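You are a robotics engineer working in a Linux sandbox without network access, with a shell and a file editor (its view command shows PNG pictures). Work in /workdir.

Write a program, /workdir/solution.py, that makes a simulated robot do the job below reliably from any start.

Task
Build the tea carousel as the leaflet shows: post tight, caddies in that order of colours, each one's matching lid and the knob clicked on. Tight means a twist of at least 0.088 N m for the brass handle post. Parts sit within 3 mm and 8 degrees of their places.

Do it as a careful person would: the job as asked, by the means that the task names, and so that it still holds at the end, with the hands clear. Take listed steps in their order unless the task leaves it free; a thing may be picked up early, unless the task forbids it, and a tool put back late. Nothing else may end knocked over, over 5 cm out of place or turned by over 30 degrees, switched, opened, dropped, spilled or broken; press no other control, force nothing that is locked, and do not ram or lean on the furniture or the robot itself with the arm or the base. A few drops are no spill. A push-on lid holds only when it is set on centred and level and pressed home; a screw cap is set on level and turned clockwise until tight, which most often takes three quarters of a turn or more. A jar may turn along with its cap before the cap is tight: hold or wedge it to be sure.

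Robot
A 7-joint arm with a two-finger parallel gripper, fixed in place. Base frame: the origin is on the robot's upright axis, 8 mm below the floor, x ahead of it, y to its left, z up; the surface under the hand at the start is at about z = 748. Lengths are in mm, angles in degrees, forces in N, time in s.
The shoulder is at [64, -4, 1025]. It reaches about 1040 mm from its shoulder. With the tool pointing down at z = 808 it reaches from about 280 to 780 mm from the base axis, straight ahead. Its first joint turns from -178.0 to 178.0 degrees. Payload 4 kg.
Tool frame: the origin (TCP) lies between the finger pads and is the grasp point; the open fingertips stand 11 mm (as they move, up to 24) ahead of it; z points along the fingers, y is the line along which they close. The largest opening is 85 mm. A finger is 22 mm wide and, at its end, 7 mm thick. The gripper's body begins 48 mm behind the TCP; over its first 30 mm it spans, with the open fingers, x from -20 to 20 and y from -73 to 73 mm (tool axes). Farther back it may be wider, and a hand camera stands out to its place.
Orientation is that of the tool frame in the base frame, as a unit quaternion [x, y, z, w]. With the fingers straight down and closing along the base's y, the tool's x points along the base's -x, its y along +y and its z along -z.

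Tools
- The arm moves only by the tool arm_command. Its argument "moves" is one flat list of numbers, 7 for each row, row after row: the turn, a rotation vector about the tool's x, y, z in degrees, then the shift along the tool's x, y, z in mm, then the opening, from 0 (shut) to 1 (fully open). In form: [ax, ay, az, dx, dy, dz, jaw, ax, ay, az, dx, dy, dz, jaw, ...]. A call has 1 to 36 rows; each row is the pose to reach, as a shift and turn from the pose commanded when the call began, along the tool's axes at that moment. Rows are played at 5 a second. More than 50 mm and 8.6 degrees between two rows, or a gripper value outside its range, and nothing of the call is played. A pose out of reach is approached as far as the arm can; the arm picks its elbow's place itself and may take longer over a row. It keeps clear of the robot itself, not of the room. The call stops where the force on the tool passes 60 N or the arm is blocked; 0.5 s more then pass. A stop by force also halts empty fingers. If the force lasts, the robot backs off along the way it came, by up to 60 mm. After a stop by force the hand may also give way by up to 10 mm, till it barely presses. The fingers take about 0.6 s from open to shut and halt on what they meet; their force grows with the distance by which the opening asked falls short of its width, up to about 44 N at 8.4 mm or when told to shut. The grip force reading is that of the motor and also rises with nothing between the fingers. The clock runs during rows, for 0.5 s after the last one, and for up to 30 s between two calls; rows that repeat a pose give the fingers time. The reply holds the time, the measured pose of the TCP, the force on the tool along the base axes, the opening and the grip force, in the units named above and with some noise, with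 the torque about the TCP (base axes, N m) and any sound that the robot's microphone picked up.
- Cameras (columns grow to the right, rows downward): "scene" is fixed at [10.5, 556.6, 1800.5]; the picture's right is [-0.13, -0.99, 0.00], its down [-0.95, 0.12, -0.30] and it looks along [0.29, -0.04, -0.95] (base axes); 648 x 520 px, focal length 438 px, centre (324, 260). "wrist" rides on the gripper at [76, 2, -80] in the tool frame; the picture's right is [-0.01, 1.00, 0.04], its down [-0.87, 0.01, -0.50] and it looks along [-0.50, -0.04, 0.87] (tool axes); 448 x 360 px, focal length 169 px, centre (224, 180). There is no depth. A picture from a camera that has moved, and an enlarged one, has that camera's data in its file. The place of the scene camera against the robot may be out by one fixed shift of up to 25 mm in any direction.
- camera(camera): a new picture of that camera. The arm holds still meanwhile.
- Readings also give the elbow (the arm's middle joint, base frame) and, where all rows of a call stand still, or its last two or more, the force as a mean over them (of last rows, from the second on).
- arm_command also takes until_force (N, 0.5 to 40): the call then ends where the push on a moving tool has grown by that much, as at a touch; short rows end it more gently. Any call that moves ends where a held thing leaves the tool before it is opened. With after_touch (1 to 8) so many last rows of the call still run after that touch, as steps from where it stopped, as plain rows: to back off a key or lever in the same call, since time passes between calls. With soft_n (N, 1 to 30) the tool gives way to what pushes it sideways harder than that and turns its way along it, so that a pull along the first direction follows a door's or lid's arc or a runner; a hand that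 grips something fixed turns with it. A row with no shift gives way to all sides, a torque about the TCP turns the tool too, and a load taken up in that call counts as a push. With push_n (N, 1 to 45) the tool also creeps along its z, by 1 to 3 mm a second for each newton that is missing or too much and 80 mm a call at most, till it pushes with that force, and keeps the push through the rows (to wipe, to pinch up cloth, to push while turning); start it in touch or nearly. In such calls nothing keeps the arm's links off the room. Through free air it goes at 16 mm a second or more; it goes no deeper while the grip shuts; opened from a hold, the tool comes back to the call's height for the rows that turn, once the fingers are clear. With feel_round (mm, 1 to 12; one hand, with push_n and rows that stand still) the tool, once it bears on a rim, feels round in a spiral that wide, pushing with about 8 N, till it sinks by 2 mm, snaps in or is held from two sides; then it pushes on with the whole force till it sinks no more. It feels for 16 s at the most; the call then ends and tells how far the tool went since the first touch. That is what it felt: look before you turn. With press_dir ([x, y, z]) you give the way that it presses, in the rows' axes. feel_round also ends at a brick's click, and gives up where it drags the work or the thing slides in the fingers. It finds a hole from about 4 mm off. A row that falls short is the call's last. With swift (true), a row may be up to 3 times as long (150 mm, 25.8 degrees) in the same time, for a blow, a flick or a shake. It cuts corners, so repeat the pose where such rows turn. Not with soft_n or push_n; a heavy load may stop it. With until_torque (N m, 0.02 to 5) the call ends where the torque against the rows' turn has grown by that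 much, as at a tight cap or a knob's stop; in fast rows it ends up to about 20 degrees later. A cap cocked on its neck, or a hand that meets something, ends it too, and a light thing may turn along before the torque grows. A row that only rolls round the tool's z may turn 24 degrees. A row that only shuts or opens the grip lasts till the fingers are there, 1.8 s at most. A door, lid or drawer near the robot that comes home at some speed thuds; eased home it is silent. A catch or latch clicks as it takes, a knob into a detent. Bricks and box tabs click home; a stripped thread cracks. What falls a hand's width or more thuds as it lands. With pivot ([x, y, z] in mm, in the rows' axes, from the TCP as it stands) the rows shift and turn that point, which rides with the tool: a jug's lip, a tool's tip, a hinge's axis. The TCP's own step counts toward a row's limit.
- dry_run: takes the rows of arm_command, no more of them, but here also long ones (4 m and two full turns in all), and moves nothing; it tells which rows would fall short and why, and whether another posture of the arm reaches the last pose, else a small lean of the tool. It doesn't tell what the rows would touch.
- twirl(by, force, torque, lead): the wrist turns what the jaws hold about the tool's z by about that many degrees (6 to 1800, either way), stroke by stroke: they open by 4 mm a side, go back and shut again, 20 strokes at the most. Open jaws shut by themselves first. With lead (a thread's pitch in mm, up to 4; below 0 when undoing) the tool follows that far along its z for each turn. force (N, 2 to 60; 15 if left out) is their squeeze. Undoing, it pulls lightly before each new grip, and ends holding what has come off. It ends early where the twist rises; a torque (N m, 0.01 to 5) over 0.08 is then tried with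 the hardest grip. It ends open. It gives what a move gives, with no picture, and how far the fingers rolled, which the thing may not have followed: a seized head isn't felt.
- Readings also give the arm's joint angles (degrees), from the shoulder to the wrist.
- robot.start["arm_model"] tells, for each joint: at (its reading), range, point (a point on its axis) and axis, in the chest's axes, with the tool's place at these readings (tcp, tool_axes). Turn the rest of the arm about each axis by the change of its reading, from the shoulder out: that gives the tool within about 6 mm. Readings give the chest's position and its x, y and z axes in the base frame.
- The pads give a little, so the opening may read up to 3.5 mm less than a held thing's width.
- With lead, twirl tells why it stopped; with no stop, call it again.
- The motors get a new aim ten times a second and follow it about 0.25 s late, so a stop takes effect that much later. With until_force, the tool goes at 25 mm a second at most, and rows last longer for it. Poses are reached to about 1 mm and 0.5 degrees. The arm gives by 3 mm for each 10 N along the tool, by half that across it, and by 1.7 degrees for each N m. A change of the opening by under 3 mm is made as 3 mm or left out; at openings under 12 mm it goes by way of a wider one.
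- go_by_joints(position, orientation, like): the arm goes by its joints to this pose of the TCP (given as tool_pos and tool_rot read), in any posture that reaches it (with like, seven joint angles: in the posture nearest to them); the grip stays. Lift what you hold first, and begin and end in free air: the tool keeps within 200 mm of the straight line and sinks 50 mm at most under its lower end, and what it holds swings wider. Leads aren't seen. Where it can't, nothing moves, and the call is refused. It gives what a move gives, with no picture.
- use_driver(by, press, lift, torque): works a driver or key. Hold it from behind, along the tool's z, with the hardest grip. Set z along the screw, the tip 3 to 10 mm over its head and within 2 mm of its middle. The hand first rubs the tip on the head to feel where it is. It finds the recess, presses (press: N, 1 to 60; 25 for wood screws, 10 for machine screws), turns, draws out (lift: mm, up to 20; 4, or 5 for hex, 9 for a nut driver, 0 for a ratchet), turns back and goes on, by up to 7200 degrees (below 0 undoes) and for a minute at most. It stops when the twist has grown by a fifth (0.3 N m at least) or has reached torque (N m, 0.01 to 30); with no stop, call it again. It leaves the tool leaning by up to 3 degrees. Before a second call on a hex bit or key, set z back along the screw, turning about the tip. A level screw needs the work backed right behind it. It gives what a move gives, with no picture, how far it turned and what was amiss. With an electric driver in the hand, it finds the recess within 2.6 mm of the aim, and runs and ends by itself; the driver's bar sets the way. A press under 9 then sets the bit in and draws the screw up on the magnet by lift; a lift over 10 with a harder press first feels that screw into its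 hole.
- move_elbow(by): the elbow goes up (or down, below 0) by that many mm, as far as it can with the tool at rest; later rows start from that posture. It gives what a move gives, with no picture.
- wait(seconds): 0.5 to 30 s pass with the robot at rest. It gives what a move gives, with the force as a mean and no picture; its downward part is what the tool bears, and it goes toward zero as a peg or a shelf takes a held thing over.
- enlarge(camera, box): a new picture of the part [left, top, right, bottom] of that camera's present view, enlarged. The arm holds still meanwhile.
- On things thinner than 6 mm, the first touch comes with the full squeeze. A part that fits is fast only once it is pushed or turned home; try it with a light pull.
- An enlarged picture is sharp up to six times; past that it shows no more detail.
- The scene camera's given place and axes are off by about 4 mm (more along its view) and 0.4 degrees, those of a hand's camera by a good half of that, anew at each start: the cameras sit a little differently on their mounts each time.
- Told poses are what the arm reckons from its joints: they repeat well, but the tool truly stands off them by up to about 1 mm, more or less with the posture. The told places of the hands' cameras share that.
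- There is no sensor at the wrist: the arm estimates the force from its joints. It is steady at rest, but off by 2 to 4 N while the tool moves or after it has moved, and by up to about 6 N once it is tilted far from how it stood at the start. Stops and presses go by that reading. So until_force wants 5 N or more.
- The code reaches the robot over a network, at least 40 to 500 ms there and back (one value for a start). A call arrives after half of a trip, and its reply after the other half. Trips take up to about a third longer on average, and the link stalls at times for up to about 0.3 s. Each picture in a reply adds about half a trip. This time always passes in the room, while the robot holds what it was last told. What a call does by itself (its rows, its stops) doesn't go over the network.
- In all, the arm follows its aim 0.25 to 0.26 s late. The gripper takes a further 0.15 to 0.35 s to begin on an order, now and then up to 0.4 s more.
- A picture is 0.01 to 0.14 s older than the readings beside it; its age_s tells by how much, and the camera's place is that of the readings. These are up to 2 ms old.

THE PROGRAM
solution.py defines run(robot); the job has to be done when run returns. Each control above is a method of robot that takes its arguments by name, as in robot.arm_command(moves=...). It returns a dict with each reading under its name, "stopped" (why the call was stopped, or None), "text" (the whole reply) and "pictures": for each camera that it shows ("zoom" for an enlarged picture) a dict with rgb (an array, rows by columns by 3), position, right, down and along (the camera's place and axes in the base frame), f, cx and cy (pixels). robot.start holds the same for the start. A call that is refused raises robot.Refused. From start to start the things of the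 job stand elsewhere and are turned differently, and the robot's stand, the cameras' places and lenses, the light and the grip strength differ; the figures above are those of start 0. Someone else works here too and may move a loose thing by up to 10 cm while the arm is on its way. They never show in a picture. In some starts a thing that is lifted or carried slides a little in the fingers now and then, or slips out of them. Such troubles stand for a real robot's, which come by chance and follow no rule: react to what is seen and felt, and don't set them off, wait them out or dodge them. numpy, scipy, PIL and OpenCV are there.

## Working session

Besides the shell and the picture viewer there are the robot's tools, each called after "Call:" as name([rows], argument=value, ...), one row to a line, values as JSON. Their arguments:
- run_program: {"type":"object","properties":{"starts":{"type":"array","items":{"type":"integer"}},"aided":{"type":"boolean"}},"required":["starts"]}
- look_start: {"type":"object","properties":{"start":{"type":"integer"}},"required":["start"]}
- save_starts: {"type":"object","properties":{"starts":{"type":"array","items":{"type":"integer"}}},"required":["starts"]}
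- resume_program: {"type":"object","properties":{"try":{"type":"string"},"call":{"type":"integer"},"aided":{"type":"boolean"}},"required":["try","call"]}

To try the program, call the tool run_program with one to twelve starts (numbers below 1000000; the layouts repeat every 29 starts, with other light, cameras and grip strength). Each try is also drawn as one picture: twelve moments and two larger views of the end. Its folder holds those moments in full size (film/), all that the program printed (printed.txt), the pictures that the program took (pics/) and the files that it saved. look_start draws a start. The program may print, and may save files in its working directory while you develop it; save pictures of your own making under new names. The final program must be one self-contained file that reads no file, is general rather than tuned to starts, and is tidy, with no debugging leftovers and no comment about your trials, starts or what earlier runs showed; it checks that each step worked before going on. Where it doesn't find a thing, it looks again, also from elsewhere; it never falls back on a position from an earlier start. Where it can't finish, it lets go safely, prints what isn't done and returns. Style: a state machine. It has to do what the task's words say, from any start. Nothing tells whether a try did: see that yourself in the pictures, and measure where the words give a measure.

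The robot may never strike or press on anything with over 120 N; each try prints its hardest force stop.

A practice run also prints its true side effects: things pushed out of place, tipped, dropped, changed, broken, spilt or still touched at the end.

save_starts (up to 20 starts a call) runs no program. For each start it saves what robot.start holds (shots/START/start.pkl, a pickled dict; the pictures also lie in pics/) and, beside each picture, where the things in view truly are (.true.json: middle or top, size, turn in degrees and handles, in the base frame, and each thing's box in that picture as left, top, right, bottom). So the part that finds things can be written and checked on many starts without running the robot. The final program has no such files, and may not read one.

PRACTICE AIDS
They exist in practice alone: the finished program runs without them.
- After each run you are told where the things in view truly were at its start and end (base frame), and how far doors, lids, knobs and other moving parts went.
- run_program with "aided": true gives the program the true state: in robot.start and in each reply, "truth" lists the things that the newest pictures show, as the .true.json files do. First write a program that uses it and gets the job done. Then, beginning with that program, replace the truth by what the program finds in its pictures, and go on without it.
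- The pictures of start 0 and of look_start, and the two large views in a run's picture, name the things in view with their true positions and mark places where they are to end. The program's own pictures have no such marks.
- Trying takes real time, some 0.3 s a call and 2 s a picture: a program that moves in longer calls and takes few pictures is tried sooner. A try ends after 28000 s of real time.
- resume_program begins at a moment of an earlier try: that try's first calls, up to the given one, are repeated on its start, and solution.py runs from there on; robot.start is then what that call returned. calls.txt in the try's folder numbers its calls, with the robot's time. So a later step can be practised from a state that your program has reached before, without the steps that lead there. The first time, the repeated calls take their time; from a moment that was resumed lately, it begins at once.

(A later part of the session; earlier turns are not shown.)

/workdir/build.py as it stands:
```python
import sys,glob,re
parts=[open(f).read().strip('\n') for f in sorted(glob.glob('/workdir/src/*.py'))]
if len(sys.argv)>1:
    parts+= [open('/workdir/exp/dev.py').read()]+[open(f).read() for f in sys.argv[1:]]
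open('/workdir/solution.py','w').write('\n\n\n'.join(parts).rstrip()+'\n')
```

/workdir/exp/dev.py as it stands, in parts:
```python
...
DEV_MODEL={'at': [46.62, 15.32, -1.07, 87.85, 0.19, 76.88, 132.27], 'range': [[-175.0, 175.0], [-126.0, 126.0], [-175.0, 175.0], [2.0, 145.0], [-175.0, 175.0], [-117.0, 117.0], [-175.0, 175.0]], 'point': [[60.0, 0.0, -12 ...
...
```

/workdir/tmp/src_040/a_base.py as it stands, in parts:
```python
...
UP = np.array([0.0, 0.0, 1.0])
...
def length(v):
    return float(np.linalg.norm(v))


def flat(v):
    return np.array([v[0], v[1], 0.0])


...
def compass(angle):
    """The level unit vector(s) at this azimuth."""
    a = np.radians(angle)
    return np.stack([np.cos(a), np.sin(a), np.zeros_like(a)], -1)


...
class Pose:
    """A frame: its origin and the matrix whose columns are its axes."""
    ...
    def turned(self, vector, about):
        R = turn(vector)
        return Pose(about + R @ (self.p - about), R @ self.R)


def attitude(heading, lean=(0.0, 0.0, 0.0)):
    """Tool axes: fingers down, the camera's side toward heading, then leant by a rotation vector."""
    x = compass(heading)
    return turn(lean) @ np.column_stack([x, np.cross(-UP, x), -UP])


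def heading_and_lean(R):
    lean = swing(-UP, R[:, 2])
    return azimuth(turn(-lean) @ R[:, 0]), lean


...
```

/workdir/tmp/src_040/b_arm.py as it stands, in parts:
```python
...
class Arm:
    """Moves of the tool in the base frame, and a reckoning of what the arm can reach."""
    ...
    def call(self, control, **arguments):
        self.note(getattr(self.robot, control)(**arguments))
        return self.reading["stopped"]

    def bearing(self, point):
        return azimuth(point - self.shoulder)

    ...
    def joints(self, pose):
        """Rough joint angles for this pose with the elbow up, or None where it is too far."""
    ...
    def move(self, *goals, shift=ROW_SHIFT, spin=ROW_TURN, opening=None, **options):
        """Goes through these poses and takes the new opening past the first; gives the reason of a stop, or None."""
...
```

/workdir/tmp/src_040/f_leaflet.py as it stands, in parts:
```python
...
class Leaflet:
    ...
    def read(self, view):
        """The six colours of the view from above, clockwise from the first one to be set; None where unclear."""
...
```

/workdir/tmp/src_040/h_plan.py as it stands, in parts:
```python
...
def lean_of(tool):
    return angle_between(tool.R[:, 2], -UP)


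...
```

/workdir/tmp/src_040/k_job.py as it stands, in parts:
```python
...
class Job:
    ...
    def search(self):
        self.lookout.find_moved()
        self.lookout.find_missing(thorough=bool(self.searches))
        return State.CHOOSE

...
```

```bash
cd /workdir && python3 build.py && cmp solution.py tmp/final_b.py; cat exp/stuck.py; ls exp runs | tail -80; cat tmp/lib.py; cat tmp/calls
```

```text
def run(robot):
    robot.start.setdefault('arm_model',DEV_MODEL)
    arm=Arm(robot); print(robot.start['text']); print(arm.joints(arm.pose).round(),lean_of(arm.pose))
021_start40
021_start44
022_start32
023_start32
024_start33
025_start33
026_start58
026_start59
026_start60
026_start61
026_start62
026_start63
026_start65
026_start66
026_start69
026_start70
026_start71
026_start73
030_start58
031_start73
032_start73
033_start73
034_start32
035_start73
036_start102
036_start87
036_start88
036_start89
036_start90
036_start92
036_start93
036_start94
036_start95
036_start96
036_start97
036_start98
037_start100
037_start102
037_start117
037_start119
037_start124
037_start131
037_start87
037_start91
037_start98
037_start99
038_start16
038_start17
038_start18
038_start19
038_start20
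038_start21
038_start22
038_start23
038_start24
038_start25
039_start17
039_start45
039_start46
039_start47
039_start48
039_start49
039_start51
039_start52
039_start53
040_start149
040_start153
040_start160
040_start26
040_start27
040_start28
040_start54
040_start75
040_start79
040_start81
041_start28
041_start79
042_start28
043_start28
044_start28
import glob,json,os,sys,pickle
for f in sorted(glob.glob('/workdir/src/*.py')): exec(compile(open(f).read(),f,'exec'))
from PIL import Image
def load_pic(f):
    d=json.load(open(f[:-4]+'.json')); d={k:np.array(v) if isinstance(v,list) else v for k,v in d.items()}
    d['rgb']=np.array(Image.open(f).convert('RGB')); d['file']=f; return d
def load_run(d):
    d=f'/workdir/runs/{d}' if os.path.isdir(f'/workdir/runs/{d}') else sorted(glob.glob(f'/workdir/runs/{d}*'))[0]
    meta=json.load(open(d+'/meta.json')); fs=[f for f in sorted(glob.glob(d+'/pics/*.png'),key=lambda f:int(os.path.basename(f).split('_')[0])) if not os.path.basename(f).startswith('000')]
    out=[]
    for (n,m),f in zip(meta.items(),fs[-len(meta):]):
        p=load_pic(f); p.update(n=int(n),cam=m['cam'],tool=Pose(np.array(m['pos']),Rotation.from_quat(m['rot']).as_matrix()),w=m['w'],truth={t['name']:t for t in m['truth'] or []}); out.append(p)
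    return out
def montage(ims,cols,out):
    w=max(i.shape[1] for i in ims);h=max(i.shape[0] for i in ims)
    m=np.zeros((h*((len(ims)+cols-1)//cols),w*cols,3),np.uint8)
    for k,i in enumerate(ims): m[(k//cols)*h:(k//cols)*h+i.shape[0],(k%cols)*w:(k%cols)*w+i.shape[1]]=i if i.ndim==3 else i[...,None]
    Image.fromarray(m).save('/workdir/tmp/'+out)
def draw(view,parts,others=(),k=2,crop=None,names=False,spacing=1.5):
    im=cv2.resize(np.clip(view.rgb,0,255).astype('u1'),None,fx=k,fy=k,interpolation=cv2.INTER_CUBIC if k>=1 else cv2.INTER_AREA)
    for p in parts:
        pts,_=p.outline(view,[o for o in others if o is not p],max(spacing,3*view.pixel_size(p.middle)/k))
        for u in (view.project(pts)+.5)*k-.5:
            x,y=np.round(u).astype(int); im[y:y+1+(k>=2),x:x+1+(k>=2)]=(255,0,255) if p.colour!='red' else (0,255,255)
        if names:
            u=(view.project(p.middle)*k).astype(int); cv2.putText(im,f'{p.name} {p.quality:.2f}',(int(u[0])-40,int(u[1])),0,.4,(0,255,0))
    return im
def upright(kind,c,s,colour=''):
    return Part(kind,Pose(np.array(c,float)-UP*SHAPES[kind].height*s/2,np.eye(3)),s,colour)
#!/bin/bash
# usage: calls run_start from to
awk -v a=$2 -v b=$3 '$1>=a && $1<=b && $1 ~ /^[0-9]+$/ && $2!="enlarge"' /workdir/runs/$1/log.txt | sed -e "s/ arm_c {'moves': / m/" -e "s/'//g" -e 's/, /,/g' -e 's/  */ /g' -e 's/the force on the tool changed by as much as was asked/FORCE/' -e 's/until_force: /uf/' -e 's/M \[[^,]*,[^,]*,\([^]]*\)\]/Mz \1/' | cut -c1-${4:-260}
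```

```bash
cd /workdir && cat exp/full.py exp/dev.py build.py; ls runs/040_start28 runs/041_start79 | head -40; python3 - <<'E'
import pickle
s=pickle.load(open('shots/383/start.pkl','rb'))
print(s['arm_model'])
print({k:v for k,v in s.items() if k not in('pictures','arm_model','text')})
E
```

```text
def _pk(p): return (p.kind,p.pose.p,p.pose.R,p.size,p.colour,p.quality)
def _d(p): return f'{p.name} {p.pose.p.round(1).tolist()} t{p.tilt:.1f} q{p.quality:.2f} e{evidence(p):.0f}'
def run(robot):
    robot=Spy(robot); say=robot.say; J=Job(robot); dump=[]; t0=time.time()
    pic=HandCamera.picture
    def picture(s,*a): v=pic(s,*a); v.n=robot.n; return v
    HandCamera.picture=picture
    def note(what,g,view,res,extra=None):
        dump.append(dict(what=what,n=view.n,guess=_pk(g),res=res and _pk(res),error=J.eye.error,white=view.white,level=J.bench.level,bench=[_pk(p) for p in J.bench.others()],held=J.hand.load and _pk(J.hand.held),extra=extra))
    def truth(p):
        c=[(length(np.array(t['centre'])-p.middle),n,t) for n,t in robot.truth.items()]
        if not c: return ''
        d,n,t=min(c,key=lambda x:x[0]); return f"| {n} {(p.middle-t['centre']).round(1).tolist()} t{t['tilt']}" if d<40 else '| nothing'
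    idf=Lookout.identify
    def identify(s,g,view): r=idf(s,g,view); note('id',g,view,r); say('id',view.n,f'g{g.quality:.2f} t{g.tilt:.0f} ->',_d(r),'d',round(length(r.middle-g.middle),1),truth(r)); return r
    Lookout.identify=identify
    rf=Lookout.refit
    def refit(s,g,view,*a):
        try: r=rf(s,g,view,*a)
        except Setback: note('refit',g,view,None,a); say('refit',view.n,'FAILED',g.name); raise
        note('refit',g,view,r,a); say('refit',view.n,_d(r),'d',(r.pose.p-g.pose.p).round(1).tolist(),truth(r)); return r
    Lookout.refit=refit
    fo=Lookout.follow
    def follow(s,c):
        a=c.anchor; fo(s,c); b=c.anchor; say('follow',robot.n,_d(b),'d',(b.pose.p-a.pose.p).round(1).tolist(),'spin',round(wrap(azimuth(b.pose.R[:,0])-azimuth(a.pose.R[:,0])),1),truth(b))
    Lookout.follow=follow
    tr=Planner.transfer
    def transfer(s,*a,**k): r=tr(s,*a,**k); say('plan',round(r[0],1),r[1] and (r[1].family[1:],round(lean_of(r[1].tool)),round(r[1].opening))); return r
    Planner.transfer=transfer
    for st in State:
        if st is State.END: continue
        def wrap_(st=st,f=getattr(J,st.name.lower())):
            def g():
                say('STATE',st.name,J.name,'n',robot.n,'t',robot.last['t'],'real',round(time.time()-t0))
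                if DEV_STOP(J,st) and st not in (State.RETIRE,State.REPORT): return State.RETIRE
                try: return f()
                except Setback as e: say('SETBACK',st.name,J.name,e); raise
                except Exception: say('SETBACK EXC',traceback.format_exc()); raise
            return g
        setattr(J,st.name.lower(),wrap_())
    try: J.run()
    except Exception: traceback.print_exc(); say(traceback.format_exc())
    finally: pickle.dump(dump,open('dump.pkl','wb')); say('END real',round(time.time()-t0))
def DEV_STOP(J,st): return sum(v for k,v in J.tries.items() if isinstance(k,str))>=12

import json, pickle, time, traceback
DEV_MODEL={'at': [46.62, 15.32, -1.07, 87.85, 0.19, 76.88, 132.27], 'range': [[-175.0, 175.0], [-126.0, 126.0], [-175.0, 175.0], [2.0, 145.0], [-175.0, 175.0], [-117.0, 117.0], [-175.0, 175.0]], 'point': [[60.0, 0.0, -128.4], [63.9, -3.7, 0.0], [106.7, 32.3, 202.9], [140.2, 77.0, 405.8], [272.0, 231.5, 358.4], [341.2, 307.9, 334.2], [340.8, 308.1, 166.8]], 'axis': [[0.0, 0.0, 1.0], [-0.7269, 0.6868, 0.0], [-0.1815, -0.1921, -0.9645], [-0.7391, 0.6735, 0.005], [-0.655, -0.7205, 0.2278], [-0.7397, 0.673, 0.0018], [0.0019, -0.0006, 1.0]], 'slides': [False, False, False, False, False, False, False], 'tcp': [340.5, 308.2, 24.7], 'tool_axes': [[-1.0, 0.0005, 0.0019], [0.0005, 1.0, 0.0006], [-0.0019, 0.0006, -1.0]]}
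class Spy:
    """dev only: logs every call"""
    def __init__(s, robot):
        s.r=robot; s.start=robot.start; s.Refused=robot.Refused; s.n=0; s.log=open('log.txt','w'); s.last=robot.start; s.meta={}
        s.start.setdefault('arm_model',DEV_MODEL); s.truth={}; s.note(s.start)
    def note(s,r):
        for t in r.get('truth',[]) or []: s.truth[t['name']]=t
    def say(s,*a):
        print('#',*a,file=s.log,flush=True)
    def __getattr__(s,name):
        f=getattr(s.r,name)
        def g(**k):
            try: r=f(**k)
            except s.Refused as e:
                s.n+=1; print(s.n,name,'REFUSED',e,file=s.log,flush=True); raise
            s.n+=1; s.note(r)
            kk={a:(len(b)//7 if a=='moves' else (np.round(b,2).tolist() if not isinstance(b,(str,bool)) else b)) for a,b in k.items()}
            if 'tool_pos' in r:
                s.last=r
                extra=[l for l in r['text'].split('\n') if l.split(':')[0] not in ('t','tool_pos','tool_rot','force','mean force','moment','gripper_width','gripper_force','joint angles','elbow','chest position','chest axes',"joints allow a turn about the tool's z of")]
                print(s.n,name[:5],kk,'t',r['t'],'p',r['tool_pos'],'F',r.get('mean force',r['force']),'M',r['moment'],'w',r['gripper_width'],r['gripper_force'],'q',[round(q) for q in r['joint angles']],extra or '',file=s.log,flush=True)
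            elif r['pictures']:
                s.meta[s.n]=dict(cam=k['camera'],pos=s.last['tool_pos'],rot=s.last['tool_rot'],w=s.last['gripper_width'],truth=r.get('truth'))
                json.dump(s.meta,open('meta.json','w'))
                print(s.n,name,kk,file=s.log,flush=True)
            else: print(s.n,name,kk,r['text'],file=s.log,flush=True)
            return r
        return g
import sys,glob,re
parts=[open(f).read().strip('\n') for f in sorted(glob.glob('/workdir/src/*.py'))]
if len(sys.argv)>1:
    parts+= [open('/workdir/exp/dev.py').read()]+[open(f).read() for f in sys.argv[1:]]
open('/workdir/solution.py','w').write('\n\n\n'.join(parts).rstrip()+'\n')
runs/040_start28:
calls.txt
film
film.png
pics
printed.txt
solution.py

runs/041_start79:
calls.txt
dump.pkl
film
film.png
log.txt
meta.json
pics
printed.txt
solution.py
{'at': [58.69, 16.64, -1.42, 85.75, 0.48, 77.6, 119.88], 'range': [[-175.0, 175.0], [-126.0, 126.0], [-175.0, 175.0], [2.0, 145.0], [-175.0, 175.0], [-117.0, 117.0], [-175.0, 175.0]], 'point': [[60.0, 0.0, -128.4], [64.6, -2.8, 0.0], [101.3, 45.4, 201.6], [127.1, 100.0, 403.2], [222.9, 279.7, 358.5], [274.3, 369.6, 335.8], [274.3, 369.6, 168.3]], 'axis': [[0.0, 0.0, 1.0], [-0.8544, 0.5197, 0.0], [-0.1488, -0.2446, -0.9581], [-0.8665, 0.4992, 0.0071], [-0.4862, -0.8471, 0.2145], [-0.8674, 0.4977, -0.001], [-0.001, 0.0003, 1.0]], 'slides': [False, False, False, False, False, False, False], 'tcp': [274.5, 369.6, 26.3], 'tool_axes': [[-1.0, -0.0006, -0.001], [-0.0006, 1.0, -0.0003], [0.001, -0.0003, -1.0]]}
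{'stopped': None, 't': 0.0, 'tool_pos': [274.5, 369.6, 1050.9], 'tool_rot': [0.0, 1.0, 0.0, 0.001], 'force': [0.0, 0.0, 0.0], 'moment': [0.0, 0.0, 0.0], 'gripper_width': 85.1, 'gripper_force': 0.1, 'joint angles': [58.7, 16.6, -1.4, 85.8, 0.5, 77.6, 119.9], 'elbow': [127.2, 100.2, 1428.1], 'chest position': [-0.1, 0.1, 1024.7], 'chest axes': [[1.0, 0.0, 0.0], [0.0, 1.0, 0.0], [0.0, 0.0, 1.0]]}
```

```bash
cd /workdir && cat runs/042_start28/printed.txt | head -40; echo ----; cat runs/043_start28/printed.txt | head -60; echo ---; cat runs/044_start28/printed.txt | head -30; grep -l move_ runs/*/calls.txt; grep -h move_elbow runs/*/calls.txt | cut -c1-200 | head -20
```

```text
t: 319.3
tool_pos: [-95.9, 619.3, 879.7]
tool_rot: [0.902, 0.099, 0.414, -0.077]
force: [0.2, -2.3, -0.6]
moment: [0.26, 0.06, 0.15]
gripper_width: 21.3
gripper_force: 73.3
joint angles: [108.1, 75.5, -59.0, 46.9, -84.0, -111.4, 48.5]
elbow: [-58.0, 389.0, 1134.9]
out of reach, approached as far as the arm can: row 29 (row 29: the arm would meet the robot's body; short by 5.0 mm and 4.0 degrees)
joints allow a turn about the tool's z of: [220.0, -120.0]
chest position: [0.1, 0.0, 1024.9]
chest axes: [[1.0, 0.0, 0.0], [0.0, 1.0, 0.0], [0.0, 0.0, 1.0]]
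----
start [-95.9, 619.3, 879.7] [108.0, 76.0, -59.0, 47.0, -84.0, -111.0, 48.0] model [125.0, 65.0, 0.0, 48.0, 47.0, 88.0, -123.0] 0.0 lean 50 None ['elbow: [-58.0, 389.0, 1134.9]', "out of reach, approached as far as the arm can: row 29 (row 29: the arm would meet the robot's body; short by 5.0 mm and 4.0 degrees)"]
elbow [-95.8, 619.5, 879.6] [108.0, 76.0, -59.0, 47.0, -84.0, -111.0, 48.0] model [125.0, 65.0, 0.0, 48.0, 47.0, 88.0, -123.0] 0.0 lean 50 None ['elbow: [-58.0, 389.0, 1134.9]', 'out of reach, approached as far as the arm can: row 1']
elbow [-95.8, 619.4, 879.4] [108.0, 76.0, -59.0, 47.0, -84.0, -111.0, 48.0] model [125.0, 65.0, 0.0, 48.0, 47.0, 88.0, -123.0] 0.0 lean 50 None ['elbow: [-58.0, 389.0, 1134.9]', 'out of reach, approached as far as the arm can: row 1']
down [-95.8, 619.3, 849.6] [108.0, 77.0, -56.0, 48.0, -85.0, -109.0, 46.0] model [125.0, 67.0, 0.0, 49.0, 47.0, 86.0, -125.0] 0.0 lean 50 None ['elbow: [-61.1, 391.0, 1122.9]']
up [-95.7, 620.0, 909.3] [108.0, 73.0, -59.0, 46.0, -84.0, -113.0, 51.0] model [125.0, 63.0, 0.0, 47.0, 47.0, 90.0, -121.0] 0.0 lean 50 None ['elbow: [-58.8, 382.9, 1151.1]']
upright [-95.4, 619.5, 910.5] [84.0, 68.0, -77.0, 48.0, -115.0, -95.0, 62.0] model [104.0, 52.0, 0.0, 50.0, -0.0, 78.0, -91.0] 0.0 lean 0 None ['elbow: [112.0, 384.9, 1187.2]']
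elbow [-95.5, 619.8, 909.6] [100.0, 52.0, -9.0, 50.0, -173.0, -78.0, 85.0] model [104.0, 52.0, 0.0, 50.0, -0.0, 78.0, -91.0] 0.0 lean 0 None ['elbow: [5.2, 327.9, 1282.2]', 'out of reach, approached as far as the arm can: row 1']
back [-96.4, 618.9, 880.0] [108.0, 76.0, -59.0, 47.0, -84.0, -112.0, 49.0] model [125.0, 65.0, 0.0, 48.0, 47.0, 88.0, -123.0] 0.0 lean 50 None ['elbow: [-59.9, 387.9, 1135.1]']
upright [-95.3, 620.0, 909.3] [84.0, 69.0, -78.0, 49.0, -114.0, -95.0, 61.0] model [104.0, 52.0, 0.0, 50.0, -0.0, 78.0, -92.0] 0.0 lean 0 None ['elbow: [112.9, 385.9, 1183.1]']
hi [40.6, 480.5, 1050.2] [56.0, 52.0, -93.0, 74.0, -126.0, -103.0, 138.0] model [93.0, 24.0, 0.0, 75.0, 0.0, 81.0, -0.0] 0.0 lean 0 None ['elbow: [254.9, 266.1, 1287.1]']
joints EXC it found no way there; nothing moved
upright [-96.7, 620.9, 910.8] [85.0, 64.0, -66.0, 49.0, -125.0, -90.0, 65.0] model [104.0, 52.0, 0.0, 50.0, -0.0, 78.0, -91.0] 0.0 lean 1 None ['elbow: [103.1, 373.8, 1213.0]']
back [-96.2, 618.8, 879.8] [108.0, 76.0, -59.0, 47.0, -84.0, -111.0, 48.0] model [125.0, 65.0, 0.0, 48.0, 47.0, 88.0, -123.0] 0.0 lean 50 None ['elbow: [-60.0, 388.2, 1135.0]']
---
t: 310.0
tool_pos: [7.8, 513.5, 801.8]
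tool_rot: [0.854, -0.374, -0.331, -0.147]
force: [0.6, -1.1, -2.5]
mean force: [0.6, -1.08, -2.47]
moment: [0.28, 0.41, -0.4]
gripper_width: 21.3
gripper_force: 72.4
joint angles: [39.6, 60.6, -55.9, 120.4, -48.5, -10.9, -64.1]
elbow: [346.1, 225.9, 1235.9]
joints allow a turn about the tool's z of: [150.0, -360.0]
chest position: [0.1, 0.0, 1024.9]
chest axes: [[1.0, 0.0, 0.0], [0.0, 1.0, 0.0], [0.0, 0.0, 1.0]]
[  76.   43.    0.  122. -106.   36.  -22.] 42.45948017713723
runs/011_start1/calls.txt
runs/011_start7/calls.txt
runs/043_start28/calls.txt
15 15.6 s move_elbow
39 32.9 s move_elbow
124 320.2 s move_elbow
125 321.0 s move_elbow
129 329.6 s move_elbow
```

```bash
cd /workdir && cat > tmp/jstat.py <<'E'
import glob,re,numpy as np,ast
rows=[]
for f in sorted(glob.glob('runs/03[679]*/log.txt')+glob.glob('runs/041*/log.txt')):
    st='';Q=[]
    for l in open(f):
        if l.startswith('# STATE'): st=' '.join(l.split()[2:4])
        m=re.search(r' q (\[[^\]]*\])',l)
        if m and not l.startswith('#'): Q.append((int(l.split()[0]),st,ast.literal_eval(m.group(1))))
    q=np.array([x[2] for x in Q])
    i=q[:,5].argmin(); k=np.abs(q[:,2]).argmax()
    print(f[5:-8],len(q),'|j3| med',np.median(np.abs(q[:,2])),'p90',np.percentile(np.abs(q[:,2]),90).round(),'max',q[k,2],Q[k][1],'| min j6',Q[i], 'n<15:',(q[:,5]<15).sum())
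E
python3 tmp/jstat.py; head -c 1500 runs/040_start28/calls.txt
```

```text
036_start102 418 |j3| med 27.0 p90 55.0 max -68 SURVEY leaflet | min j6 (322, 'SEARCH bearing', [90, 26, 14, 107, -11, 36, -110]) n<15: 0
036_start87 698 |j3| med 28.0 p90 53.0 max -111 SEARCH white | min j6 (336, 'TURN red', [47, 41, -20, 102, 31, 22, 8]) n<15: 0
036_start88 482 |j3| med 32.0 p90 55.0 max -71 SCREW post | min j6 (584, 'PICK white', [11, 34, 2, 120, -2, 26, -112]) n<15: 0
036_start89 534 |j3| med 45.0 p90 64.0 max -76 TURN black | min j6 (310, 'TURN yellow', [54, 45, -16, 94, 9, 24, -77]) n<15: 0
036_start90 548 |j3| med 44.0 p90 63.0 max -118 SEARCH leaflet | min j6 (388, 'TURN white', [53, 43, -25, 105, 45, 20, -32]) n<15: 0
036_start92 538 |j3| med 55.0 p90 68.0 max -81 CHECK post | min j6 (301, 'TURN yellow', [43, 42, -26, 103, 37, 22, 8]) n<15: 0
036_start93 539 |j3| med 48.0 p90 69.0 max -82 TURN blue | min j6 (358, 'TURN green', [50, 44, -27, 101, 40, 22, 6]) n<15: 0
036_start94 534 |j3| med 27.0 p90 58.0 max 72 SCREW post | min j6 (685, 'TURN blue', [45, 38, -14, 114, -50, 18, -78]) n<15: 0
036_start95 597 |j3| med 38.0 p90 69.0 max -87 TURN red | min j6 (486, 'TURN white', [56, 36, -2, 109, 6, 15, -68]) n<15: 0
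036_start96 535 |j3| med 56.0 p90 67.0 max -82 MOUNT knob | min j6 (551, 'TURN red', [40, 43, -26, 102, 7, 24, -139]) n<15: 0
036_start97 492 |j3| med 45.0 p90 71.0 max -120 SEARCH red | min j6 (118, 'PICK post', [109, 41, 5, 108, 104, 23, 44]) n<15: 0
036_start98 30 |j3| med 19.5 p90 47.0 max -51 MEASURE foot | min j6 (40, 'SURVEY leaflet', [38, 26, -2, 110, 1, 44, -101]) n<15: 0
037_start100 468 |j3| med 38.0 p90 60.0 max -79 RETIRE carousel | min j6 (453, 'TURN red', [16, 39, -16, 109, 40, 17, -39]) n<15: 0
037_start102 542 |j3| med 41.0 p90 69.0 max -116 SEARCH leaflet | min j6 (605, 'TURN black', [47, 42, -21, 104, 2, 11, -153]) n<15: 2
037_start117 454 |j3| med 29.0 p90 57.0 max 84 SCREW post | min j6 (610, 'PICK blue', [27, 34, -1, 121, 19, 22, -76]) n<15: 0
037_start119 533 |j3| med 36.0 p90 64.0 max -77 TURN yellow | min j6 (351, 'TURN red', [68, 40, 1, 105, -20, 17, -117]) n<15: 0
037_start124 606 |j3| med 47.0 p90 68.0 max -77 TURN white | min j6 (511, 'TURN blue', [55, 37, -6, 108, 23, 17, -89]) n<15: 0
037_start131 544 |j3| med 34.0 p90 69.0 max -78 TURN red | min j6 (443, 'TURN green', [55, 42, -13, 96, 0, 24, -155]) n<15: 0
037_start87 531 |j3| med 40.0 p90 65.0 max -114 SEARCH yellow | min j6 (315, 'TURN red', [51, 40, -8, 100, -3, 22, -128]) n<15: 0
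037_start91 522 |j3| med 48.0 p90 66.0 max -115 SEARCH knob | min j6 (406, 'TURN black', [21, 41, -8, 99, -10, 23, -144]) n<15: 0
037_start98 523 |j3| med 43.0 p90 59.0 max -71 PUT_ASIDE post | min j6 (571, 'TURN red', [33, 42, -15, 102, -11, 24, -124]) n<15: 0
037_start99 493 |j3| med 28.0 p90 63.0 max -74 SCREW post | min j6 (450, 'TURN red', [40, 39, -14, 107, -18, 24, -109]) n<15: 0
039_start17 472 |j3| med 59.0 p90 75.0 max -86 CHECK knob | min j6 (573, 'TURN white', [25, 45, -40, 115, 30, 10, -36]) n<15: 2
039_start45 481 |j3| med 36.0 p90 56.0 max 70 SCREW post | min j6 (551, 'TURN black', [57, 37, -2, 111, -30, 16, -125]) n<15: 0
039_start46 504 |j3| med 31.0 p90 59.0 max -74 SCREW post | min j6 (653, 'TURN red', [102, 39, 14, 113, 48, 20, -42]) n<15: 0
039_start47 551 |j3| med 39.0 p90 68.0 max -82 TURN yellow | min j6 (646, 'TURN black', [67, 35, 3, 110, -4, 16, 0]) n<15: 0
039_start48 455 |j3| med 23.0 p90 57.0 max 71 SCREW post | min j6 (307, 'TURN blue', [35, 37, -16, 110, -11, 18, -132]) n<15: 0
039_start49 505 |j3| med 50.0 p90 69.0 max -80 TURN blue | min j6 (332, 'TURN green', [26, 40, -4, 101, -11, 20, -123]) n<15: 0
039_start51 474 |j3| med 38.0 p90 70.0 max -121 SEARCH red | min j6 (271, 'TURN yellow', [53, 43, -18, 98, 8, 23, -39]) n<15: 0
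039_start52 586 |j3| med 42.5 p90 64.0 max -81 TURN white | min j6 (629, 'TURN green', [38, 43, -29, 101, 12, 26, -144]) n<15: 0
039_start53 513 |j3| med 42.0 p90 59.0 max -70 TURN red | min j6 (335, 'TURN blue', [40, 45, -29, 96, 35, 27, -14]) n<15: 0
041_start28 495 |j3| med 35.0 p90 58.0 max 71 SCREW post | min j6 (119, 'PICK post', [37, 69, -60, 121, -48, -17, -59]) n<15: 5
041_start79 39 |j3| med 27.0 p90 36.0 max 52 MEASURE foot | min j6 (84, 'SURVEY leaflet', [73, 11, -36, 136, 12, 35, -16]) n<15: 0
1 0.1 s camera
2 5.1 s arm_command
3 5.2 s camera
4 5.4 s enlarge
5 5.6 s enlarge
6 5.7 s enlarge
7 5.8 s enlarge
8 6.0 s enlarge
9 6.1 s enlarge
10 6.2 s enlarge
11 6.3 s enlarge
12 6.5 s enlarge
13 8.9 s arm_command
14 41.8 s arm_command
15 41.9 s enlarge
16 45.7 s arm_command
17 45.8 s enlarge
18 50.4 s arm_command
19 50.5 s enlarge
20 53.5 s arm_command
21 53.5 s enlarge
22 57.8 s arm_command
23 57.9 s enlarge
24 60.6 s arm_command
25 60.7 s enlarge
26 67.8 s arm_command
27 67.9 s enlarge
28 74.5 s arm_command
29 75.7 s arm_command
30 75.8 s enlarge
31 78.9 s arm_command
32 79.0 s enlarge
33 81.8 s arm_command
34 81.9 s enlarge
35 84.8 s arm_command
36 84.8 s enlarge
37 88.7 s arm_command
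38 88.8 s enlarge
39 92.1 s arm_command
40 92.2 s enlarge
41 105.9 s arm_command
42 106.0 s enlarge
43 123.1 s arm_command
44 123.2 s enlarge
45 126.5 s arm_command
46 126.6 s enlarge
47 129.8 s arm_command
48 130.0 s enlarge
49 133.0 s arm_command
50 133.1 s enlarge
51 139.7 s arm_command
52 140.9 s arm_command
53 141.0 s enlarge
54 146.1 s arm_command
55 146.2 s enlarge
56 165.9 s arm_command
57 167.1 s arm_command
58 167.1 s enlarge
59 171.4 s arm_command
60 171.4 s enlarge
61 191.0 s arm_command
62 192.2 s arm_command
63 192.3 s enlarge
64 197.4 s arm_command
65 197.4 s enlarge
66 203.0 s arm_command
67 203.0 s camera
68 203.2 s enlarge
69 203.3 s enlarge
70 203.4 s enlarge
71 203.5 s enlarge
72 203.7 s enlarge
73 203.8 s enlarge
74 203.9 s enlarge
75 204.0 s enlarge
76 204.2 s enlar
```

```bash
cd /workdir && cat > tmp/jstat.py <<'E'
import glob,re,numpy as np,ast,collections
U,F=420.7,314.3
def margin(q):
    j4,j5,j6=np.radians(q[3:6]); s=np.sqrt(U*U+F*F+2*U*F*np.cos(j4)); b=np.arccos((F*F+s*s-U*U)/(2*F*s))
    return np.degrees(np.arccos(np.cos(j6)*np.cos(b)-np.sin(j6)*np.cos(j5)*np.sin(b))-b)
for f in sorted(glob.glob('runs/0[234]*/log.txt')):
    st='';Q=[]
    for l in open(f):
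        if l.startswith('# STATE'): st=' '.join(l.split()[2:4])
        m=re.search(r' q (\[[^\]]*\])',l)
        if m and not l.startswith('#'): Q.append((int(l.split()[0]),st,ast.literal_eval(m.group(1))))
    d={}
    for n,st,q in Q:
        m=margin(q)
        if m<12: k=st if 'TURN' not in st else 'TURN'; d[k]=min(d.get(k,99),round(m))
    if d: print(f[5:-8],d)
E
python3 tmp/jstat.py; tmp/calls 041_start28 112 130 200; cat tmp/mock.py
```

```text
020_start5 {'PICK yellow': -9, 'RECOVER yellow': -9}
021_start10 {'PICK post': -14}
021_start30 {'PICK blue': 9}
021_start39 {'PICK post': -7}
026_start65 {'TURN': 11}
026_start70 {'TURN': 12}
026_start73 {'PUT_ASIDE yellow': 11, 'TURN': 10}
033_start73 {'PICK green': 4, 'LIFT green': 7}
036_start97 {'PICK post': -13, 'LIFT post': -10}
037_start102 {'TURN': 11}
039_start17 {'TURN': 9}
039_start46 {'TURN': 11}
039_start49 {'PICK post': 1, 'LIFT post': 4}
041_start28 {'PICK post': -11, 'LIFT post': -8, 'TURN': 8}
112 m7} t 276.4 p [196.6,524.0,852.1] F [-1.01,-0.37,-0.16] Mz -0.13 w 34.7 0.0 q [75,39,-5,88,11,48,-56] 
113 m9} t 278.8 p [217.6,550.8,971.7] F [-0.54,-0.72,-0.32] Mz -0.24 w 85.1 0.2 q [70,40,-8,63,5,78,-47] 
116 m19} t 289.8 p [8.7,516.0,845.1] F [0.02,-1.28,-0.34] Mz -0.38 w 32.5 0.1 q [40,52,-55,120,-57,-6,-62] 
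118 m18,uf7.0} t 294.2 p [7.4,514.1,776.8] F [0.49,-0.86,0.35] Mz -0.27 w 32.5 0.1 q [38,68,-59,120,-51,-16,-57] 
119 m3} t 295.4 p [7.5,514.3,777.0] F [-0.39,-1.0,0.27] Mz -0.4 w 32.5 0.0 q [37,69,-60,121,-48,-17,-59] 
120 m3} t 297.1 p [7.5,514.3,777.1] F [-0.37,-0.88,0.35] Mz -0.24 w 21.3 72.7 q [37,69,-60,121,-48,-17,-59] 
121 m6} t 298.9 p [8.2,514.2,801.2] F [0.77,-1.54,-1.46] Mz -0.39 w 21.3 72.5 q [38,64,-59,121,-51,-14,-59] 
123 m36} t 307.5 p [-11.3,571.8,878.7] F [-0.8,-0.1,-1.2] Mz -0.34 w 21.3 73.1 q [52,59,-50,78,-1,54,13] 
124 m24} t 312.9 p [-24.0,612.4,829.6] F [-0.4,-1.82,-1.25] Mz -0.92 w 21.3 72.4 q [63,85,-68,39,18,89,101] 
125 m23,uf7.0} t 317.3 p [-24.3,612.3,792.8] F [0.2,-1.8,-0.5] Mz -0.65 w 21.3 72.3 q [63,88,-67,38,19,88,104] ["stopped in row 19: FORCE; the commanded pose now lies on the rows line,as far along as 
126 m8,uf7.0} t 318.8 p [-24.2,612.3,792.8] F [0.2,-1.9,-0.6] Mz -0.62 w 21.3 72.8 q [63,88,-67,38,19,88,104] ["stopped in row 4: FORCE; the commanded pose now lies on the rows line,as far along as th
127 m3} t 320.3 p [-24.2,612.3,792.8] F [0.27,-1.74,-0.99] Mz -0.63 w 27.2 0.0 q [63,88,-67,38,19,88,104] 
128 m9} t 322.7 p [-24.5,612.8,861.6] F [1.13,-1.51,-1.15] Mz -0.86 w 27.2 0.0 q [63,82,-68,38,17,91,100] 
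129 m13} t 326.0 p [-36.2,573.7,898.0] F [0.65,-0.87,-0.29] Mz -0.1 w 85.1 0.0 q [72,47,-51,84,45,58,72] 
# planner/state-machine dry test: perfect arm, perfect eyes
exec(open('/workdir/tmp/data.py').read())
import time; MOST_TRIES=2
class Ref(Exception): pass
class Robot:
    Refused=Ref
    def __init__(s,i):
        s.start=pickle.load(open(f'/workdir/shots/{i}/start.pkl','rb')); s.pose=Pose(np.array(s.start['tool_pos']),Rotation.from_quat(s.start['tool_rot']).as_matrix()); s.w=85; s.t=0; s.job=None; s.bad=0; s.want=0
    def camera(s,camera): return s.start
    def arm_command(s,moves,**k):
        m=np.reshape(moves,(-1,7)); assert len(m)<=36; last=Pose(np.zeros(3),np.eye(3))
        for r in m:
            p=Pose(r[3:6],turn(r[:3])); tv=turn_vector(last.R.T@p.R)
            if length(p.p-last.p)>50 or length(tv)>(24 if length(tv[:2])<1e-6 else 8.6): print('  !row too long',length(p.p-last.p),length(tv))
            last=p; q=s.job.arm.joints(s.pose@p)
            if q is None or not (q[3]<143 and 5<q[5]<116 and abs(q[4])<150 and abs(q[6])<170): s.bad+=1; s.why=q
        s.pose=s.pose@last; s.w=max(m[-1,6]*85,s.want if m[-1,6]==0 else 0); s.t+=len(m)*.2+.9
        q=s.job.arm.joints(s.pose)
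        return {'stopped':None,'text':'','tool_pos':s.pose.p,'tool_rot':Rotation.from_matrix(s.pose.R).as_quat(),'gripper_width':s.w,'force':[0,0,0],'moment':[0,0,0],'joint angles':q if q is not None else np.zeros(7)}
co=Hand.close_on
def close_on(s,grip,name): s.arm.robot.want=grip.width; co(s,grip,name)
Hand.close_on=close_on
lg=Hand.let_go
def let_go(s): lg(s); s.arm.robot.want=0
Hand.let_go=let_go
fd=Hand.feel_down
def feel_down(s,goal,*a): return fd(s,goal.raised(13 if s.load else 0),*a)
Hand.feel_down=feel_down
Lookout.find_held=lambda s,also=():1
def slide_on(s,seat,joint): s.arm.move(s.tool_for(seat,s.arm.pose))
Hand.slide_on=slide_on
ph=Hand.press_home
def press_home(s,p): ph(s,p); s.arm.clicked=True
Hand.press_home=press_home
ti=Hand.tighten
Hand.tighten=lambda s,p:ti(s,p)+.3
Lookout.glance=lambda s,p,*a:p
Lookout.refit=lambda s,p,*a:p
HandCamera.picture=lambda s,*a:1
def follow(s,c): assert s.look_at(c.anchor,1); c.follow(c.anchor)
Lookout.follow=follow
def register(s,p):
    if not s.look_at(p,1): print('  !no viewpoint',p.name)
    s.bench.add(p); s.bench.note_board(p)
Lookout.register=register
Job.is_seated=lambda s,n:True
def tw(s): s.k=getattr(s,'k',0)+1; return s.k>4
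Job.turntable_went_along=tw
pg=Job.plan_grip; tr=Planner.transfer; ld=Planner.landing; costs=[]
def transfer(s,*a,**k): r=tr(s,*a,**k); costs.append(round(r[0],1)); return r
Planner.transfer=transfer
def plan_grip(s,p):
    costs.clear(); t=time.time(); g=pg(s,p); t=time.time()-t
    print(f"{p.colour[:3]}{p.kind[:3].upper()}{'' if p.tilt<4 else round(p.tilt)}",'/'.join(map(str,costs))+(f' l{lean_of(g.tool):.0f}' if g and lean_of(g.tool)>3 else '')+(f' {t:.0f}s' if t>6 else '')+(' aside' if s.goals else ''),end=', '); return g
Job.plan_grip=plan_grip
tu=Job.turn
def turn_(s): print('T',s.turn_needed(),end=', '); return tu(s)
Job.turn=turn_
stk=Planner.stroke
def stroke(s,c,a):
    r=stk(s,c,a); print('(',r and (round(lean_of(r[0])),round(wrap(azimuth(r[0].p-c.pose.p)-s.arm.bearing(c.pose.p))),round(wrap(heading_and_lean(r[0].R)[0]-azimuth(r[0].p-c.pose.p))),round(max(s.arm.strain(p) for p in r),1),round(s.bench.crowding(r[1],0,['turntable']),1),round(turn_vector(r[1].R@r[0].R.T)[2])),end=')'); return r
Planner.stroke=stroke
rt=Planner.route
def route(s,goal,points,loaded):
    t=time.time(); r=rt(s,goal,points,loaded)
    if loaded: print('R['+' '.join(f'{length(flat(p.p-goal.p)):.0f}:{p.outward(points)[:,2].min()-s.bench.level:.0f}' for p in r)+f'] {time.time()-t:.1f}s')
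    return r
Planner.route=route
for i in map(int,sys.argv[1:]):
    T,foot,v,known=setup(i); r=Robot(i); J=r.job=Job(r); t0=time.time()
    def measure():
        L=J.lookout; L.scene=v; L.middle,L.size,J.bench.level=foot.pose.p,foot.size,foot.pose.p[2]; J.bench.add(foot); J.bench.note_board(foot)
        J.carousel=Carousel(J.bench,L.read_leaflet())
        for n,t in T.items():
            if n not in [k.name for k in known]: print('(added',n,end=') '); known.append(upright(kind_of(n),t['centre'],foot.size,n.rpartition(' ')[0]))
        for k in known[1:]:
            if k.tilt<8 and T.get(k.name,{'tilt':0})['tilt']<4: k=k.resting(UP,flat(k.middle)+UP*(foot.pose.p[2]-8.7*(k.lowest<foot.pose.p[2]-4.5)))
            J.bench.add(k)
        for k in J.bench.others('foot'): L.register(k)
        J.bench.clutter=Clutter(v,L.middle-UP*9,[J.bench.leaflet,*J.bench.others()]); return State.CHOOSE
    J.measure=measure; J.search=lambda:State.RETIRE; Lookout.fit_carousel=None
    print('\n==',i,end=' '); J.run(); print('sim',round(r.t),'cpu',round(time.time()-t0),'bad',r.bad,r.bad and r.why is not None and r.why.round(),flush=True)
```

```bash
cd /workdir && cat > exp/stuck.py <<'E'
def run(robot):
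    robot.start.setdefault('arm_model',DEV_MODEL)
    arm=Arm(robot)
    def show(w): print(w,arm.pose.p.round().tolist(),np.round(arm.reading['joint angles']).tolist(),'model',arm.joints(arm.pose).round().tolist(),arm.reading['stopped'],[l for l in arm.reading['text'].splitlines() if 'reach' in l],arm.reading['t'])
    show('start'); print([k for k in robot.start])
    b=arm.bearing(arm.pose.p)
    high=Pose(flat(arm.shoulder)+compass(b)*500+UP*1080,attitude(b,np.cross(compass(b),UP)*40))
    arm.move(Pose(arm.pose.p+UP*60,attitude(heading_and_lean(arm.pose.R)[0]))); show('upright')
    arm.move(high); show('high')
    try:
        arm.call('go_by_joints',position=high.p.tolist(),orientation=Rotation.from_matrix(high.R).as_quat().tolist(),like=arm.joints(high).tolist()); show('joints')
    except robot.Refused as e: print('EXC',e)
    arm.move(Pose(high.p,attitude(b))); show('up')
E
python3 build.py exp/stuck.py
```

```text
(no output)
```

Call:
resume_program(try="040_start28", call=123)

```text
start 28: the program ran to its end; ended at 329 s after 4 calls; force stops 0; side effects: tea post on the floor; picture: runs/045_start28/film.png
truly, at the start (base frame, mm): marble carousel foot middle [200.0, 526.0, 790.0], turned -58.0 degrees; steel bearing middle [-129.0, 668.0, 752.0], turned -144.0 degrees; wooden turntable middle [44.0, 709.0, 770.0], turned 82.0 degrees; green tea caddy middle [305.0, 195.0, 773.0], turned 136.0 degrees; yellow tea caddy middle [259.0, 273.0, 778.0], turned 15.0 degrees; red tea caddy middle [351.0, 588.0, 778.0], turned 130.0 degrees; blue tea caddy middle [526.0, 429.0, 778.0], turned -119.0 degrees; white tea caddy middle [375.0, 422.0, 778.0], turned -67.0 degrees; black tea caddy middle [399.0, 510.0, 778.0],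 turned 79.0 degrees; brass handle post middle [5.0, 521.0, 760.0], turned -49.0 degrees; wooden knob middle [278.0, 636.0, 764.0], turned 0.0 degrees; green caddy lid middle [254.0, 401.0, 756.0], turned -154.0 degrees; yellow caddy lid middle [540.0, 323.0, 747.0], turned -110.0 degrees; red caddy lid middle [440.0, 468.0, 756.0], turned 129.0 degrees; blue caddy lid middle [135.0, 383.0, 756.0], turned -111.0 degrees; white caddy lid middle [423.0, 183.0, 747.0], turned -17.0 degrees
truly, at the end (base frame, mm): wooden turntable middle [198.0, 525.0, 797.0], turned 8.0 degrees; green tea caddy middle [305.0, 195.0, 773.0], turned 136.0 degrees; yellow tea caddy middle [259.0, 273.0, 778.0], turned 15.0 degrees; red tea caddy middle [351.0, 588.0, 778.0], turned 130.0 degrees; blue tea caddy middle [526.0, 429.0, 778.0], turned -119.0 degrees; white tea caddy middle [375.0, 422.0, 778.0], turned -67.0 degrees; black tea caddy middle [399.0, 510.0, 778.0], turned 79.0 degrees; brass handle post middle [-422.0, 265.0, 11.0], turned -53.0 degrees; wooden knob middle [278.0, 636.0, 764.0], turned 0.0 degrees; green caddy lid middle [254.0, 401.0, 756.0], turned -154.0 degrees; yellow caddy lid middle [540.0, 323.0, 747.0], turned -110.0 degrees; red caddy lid middle [440.0, 468.0, 756.0], turned 129.0 degrees; blue caddy lid middle [135.0, 383.0, 756.0], turned -111.0 degrees; white caddy lid middle [423.0, 183.0, 747.0], turned -17.0 degrees; black caddy lid middle [187.0, 358.0, 756.0], turned 93.0 degrees; tea carousel board middle [198.0, 528.0, 744.0], turned -42.0 degrees
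start [-96.0, 619.0, 880.0] [108.0, 76.0, -59.0, 47.0, -84.0, -111.0, 48.0] model [125.0, 65.0, 0.0, 48.0, 47.0, 88.0, -123.0] None ["out of reach, approached as far as the arm can: row 29 (row 29: the arm would meet the robot's body; short by 5.0 mm and 4.0 degrees)"] 319.3
['stopped', 'text', 't', 'tool_pos', 'tool_rot', 'force', 'moment', 'gripper_width', 'gripper_force', 'joint angles', 'elbow', 'out of reach, approached as far as the arm can', "joints allow a turn about the tool's z of", 'chest position', 'chest axes', 'pictures', 'arm_model']
upright [-95.0, 619.0, 940.0] [85.0, 68.0, -81.0, 45.0, -112.0, -99.0, 63.0] model [104.0, 51.0, 0.0, 47.0, -0.0, 82.0, -91.0] None [] 321.9
high [-63.0, 486.0, 1080.0] [49.0, 53.0, -114.0, 110.0, -97.0, -80.0, 113.0] model [104.0, 2.0, 0.0, 111.0, 1.0, 27.0, -1.0] None [] 326.0
EXC it found no way there; nothing moved
up [-62.0, 484.0, 1080.0] [71.0, 52.0, -94.0, 65.0, -124.0, -108.0, 141.0] model [104.0, 26.0, 0.0, 67.0, 0.0, 87.0, -0.0] None [] 328.5
```

```bash
cd /workdir && export OMP_NUM_THREADS=1 && cat > tmp/fk.py <<'E'
exec(open('/workdir/tmp/lib.py').read())
s=pickle.load(open('shots/383/start.pkl','rb')); m=s['arm_model']; c=np.array(s['chest position'])
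def fk(q):
    pose=Pose(np.array(m['tcp'])+c,np.array(m['tool_axes']).T)
    for p,a,d in reversed(list(zip(m['point'],m['axis'],np.array(q)-m['at']))): pose=pose.turned(np.array(a)*d,p+c)
    return pose
print(fk([108.1, 75.5, -59.0, 46.9, -84.0, -111.4, 48.5]).p,Rotation.from_matrix(fk([108.1, 75.5, -59.0, 46.9, -84.0, -111.4, 48.5]).R).as_quat())
for a,b in (([49,53,-114,110,-97,-80,113],[104,2,0,111,1,27,-1]),([71,52,-94,65,-124,-108,141],[104,26,0,67,0,87,0]),([56,52,-93,74,-126,-103,138],[93,24,0,75,0,81,0])):
    for q in np.linspace(a,b,7):
        p=fk(q); print(q.round(),p.p.round(),round(length(p.p[:2]-[60,0])),round(lean_of(p)))
    print()
E
python3 tmp/fk.py
```

```text
[-95.82944173 619.54690018 879.75696036] [ 0.90205803  0.09906775  0.41296922 -0.07702798]
[  49.   53. -114.  110.  -97.  -80.  113.] [ -63.  485. 1078.] 500 39
[ 58.  44. -95. 110. -81. -62.  94.] [-132.  553. 1089.] 586 53
[ 67.  36. -76. 110. -64. -44.  75.] [-199.  582. 1106.] 637 64
[ 76.  28. -57. 110. -48. -26.  56.] [-245.  576. 1109.] 652 67
[ 86.  19. -38. 111. -32.  -9.  37.] [-244.  552. 1096.] 631 61
[ 95.  10. -19. 111. -15.   9.  18.] [-181.  525. 1083.] 577 51
[104.   2.   0. 111.   1.  27.  -1.] [ -61.  488. 1085.] 503 40

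[  71.   52.  -94.   65. -124. -108.  141.] [ -61.  483. 1082.] 498 0
[  76.   48.  -78.   65. -103.  -76.  118.] [ -95.  677. 1117.] 695 37
[ 82.  43. -63.  66. -83. -43.  94.] [-159.  785. 1239.] 815 70
[ 88.  39. -47.  66. -62. -10.  70.] [-275.  769. 1311.] 839 86
[ 93.  35. -31.  66. -41.  22.  47.] [-346.  684. 1246.] 796 73
[ 98.  30. -16.  67. -21.  54.  24.] [-265.  591. 1118.] 675 39
[104.  26.   0.  67.   0.  87.   0.] [ -62.  483. 1077.] 498 0

[  56.   52.  -93.   74. -126. -103.  138.] [  39.  477. 1050.] 478 1
[  62.   47.  -78.   74. -105.  -72.  115.] [  35.  667. 1074.] 667 35
[ 68.  43. -62.  74. -84. -42.  92.] [ -12.  785. 1178.] 789 65
[ 74.  38. -46.  74. -63. -11.  69.] [-122.  796. 1240.] 817 79
[ 81.  33. -31.  75. -42.  20.  46.] [-196.  727. 1186.] 771 67
[ 87.  29. -16.  75. -21.  50.  23.] [-137.  619. 1080.] 649 37
[93. 24.  0. 75.  0. 81.  0.] [  33.  481. 1050.] 482 0
```

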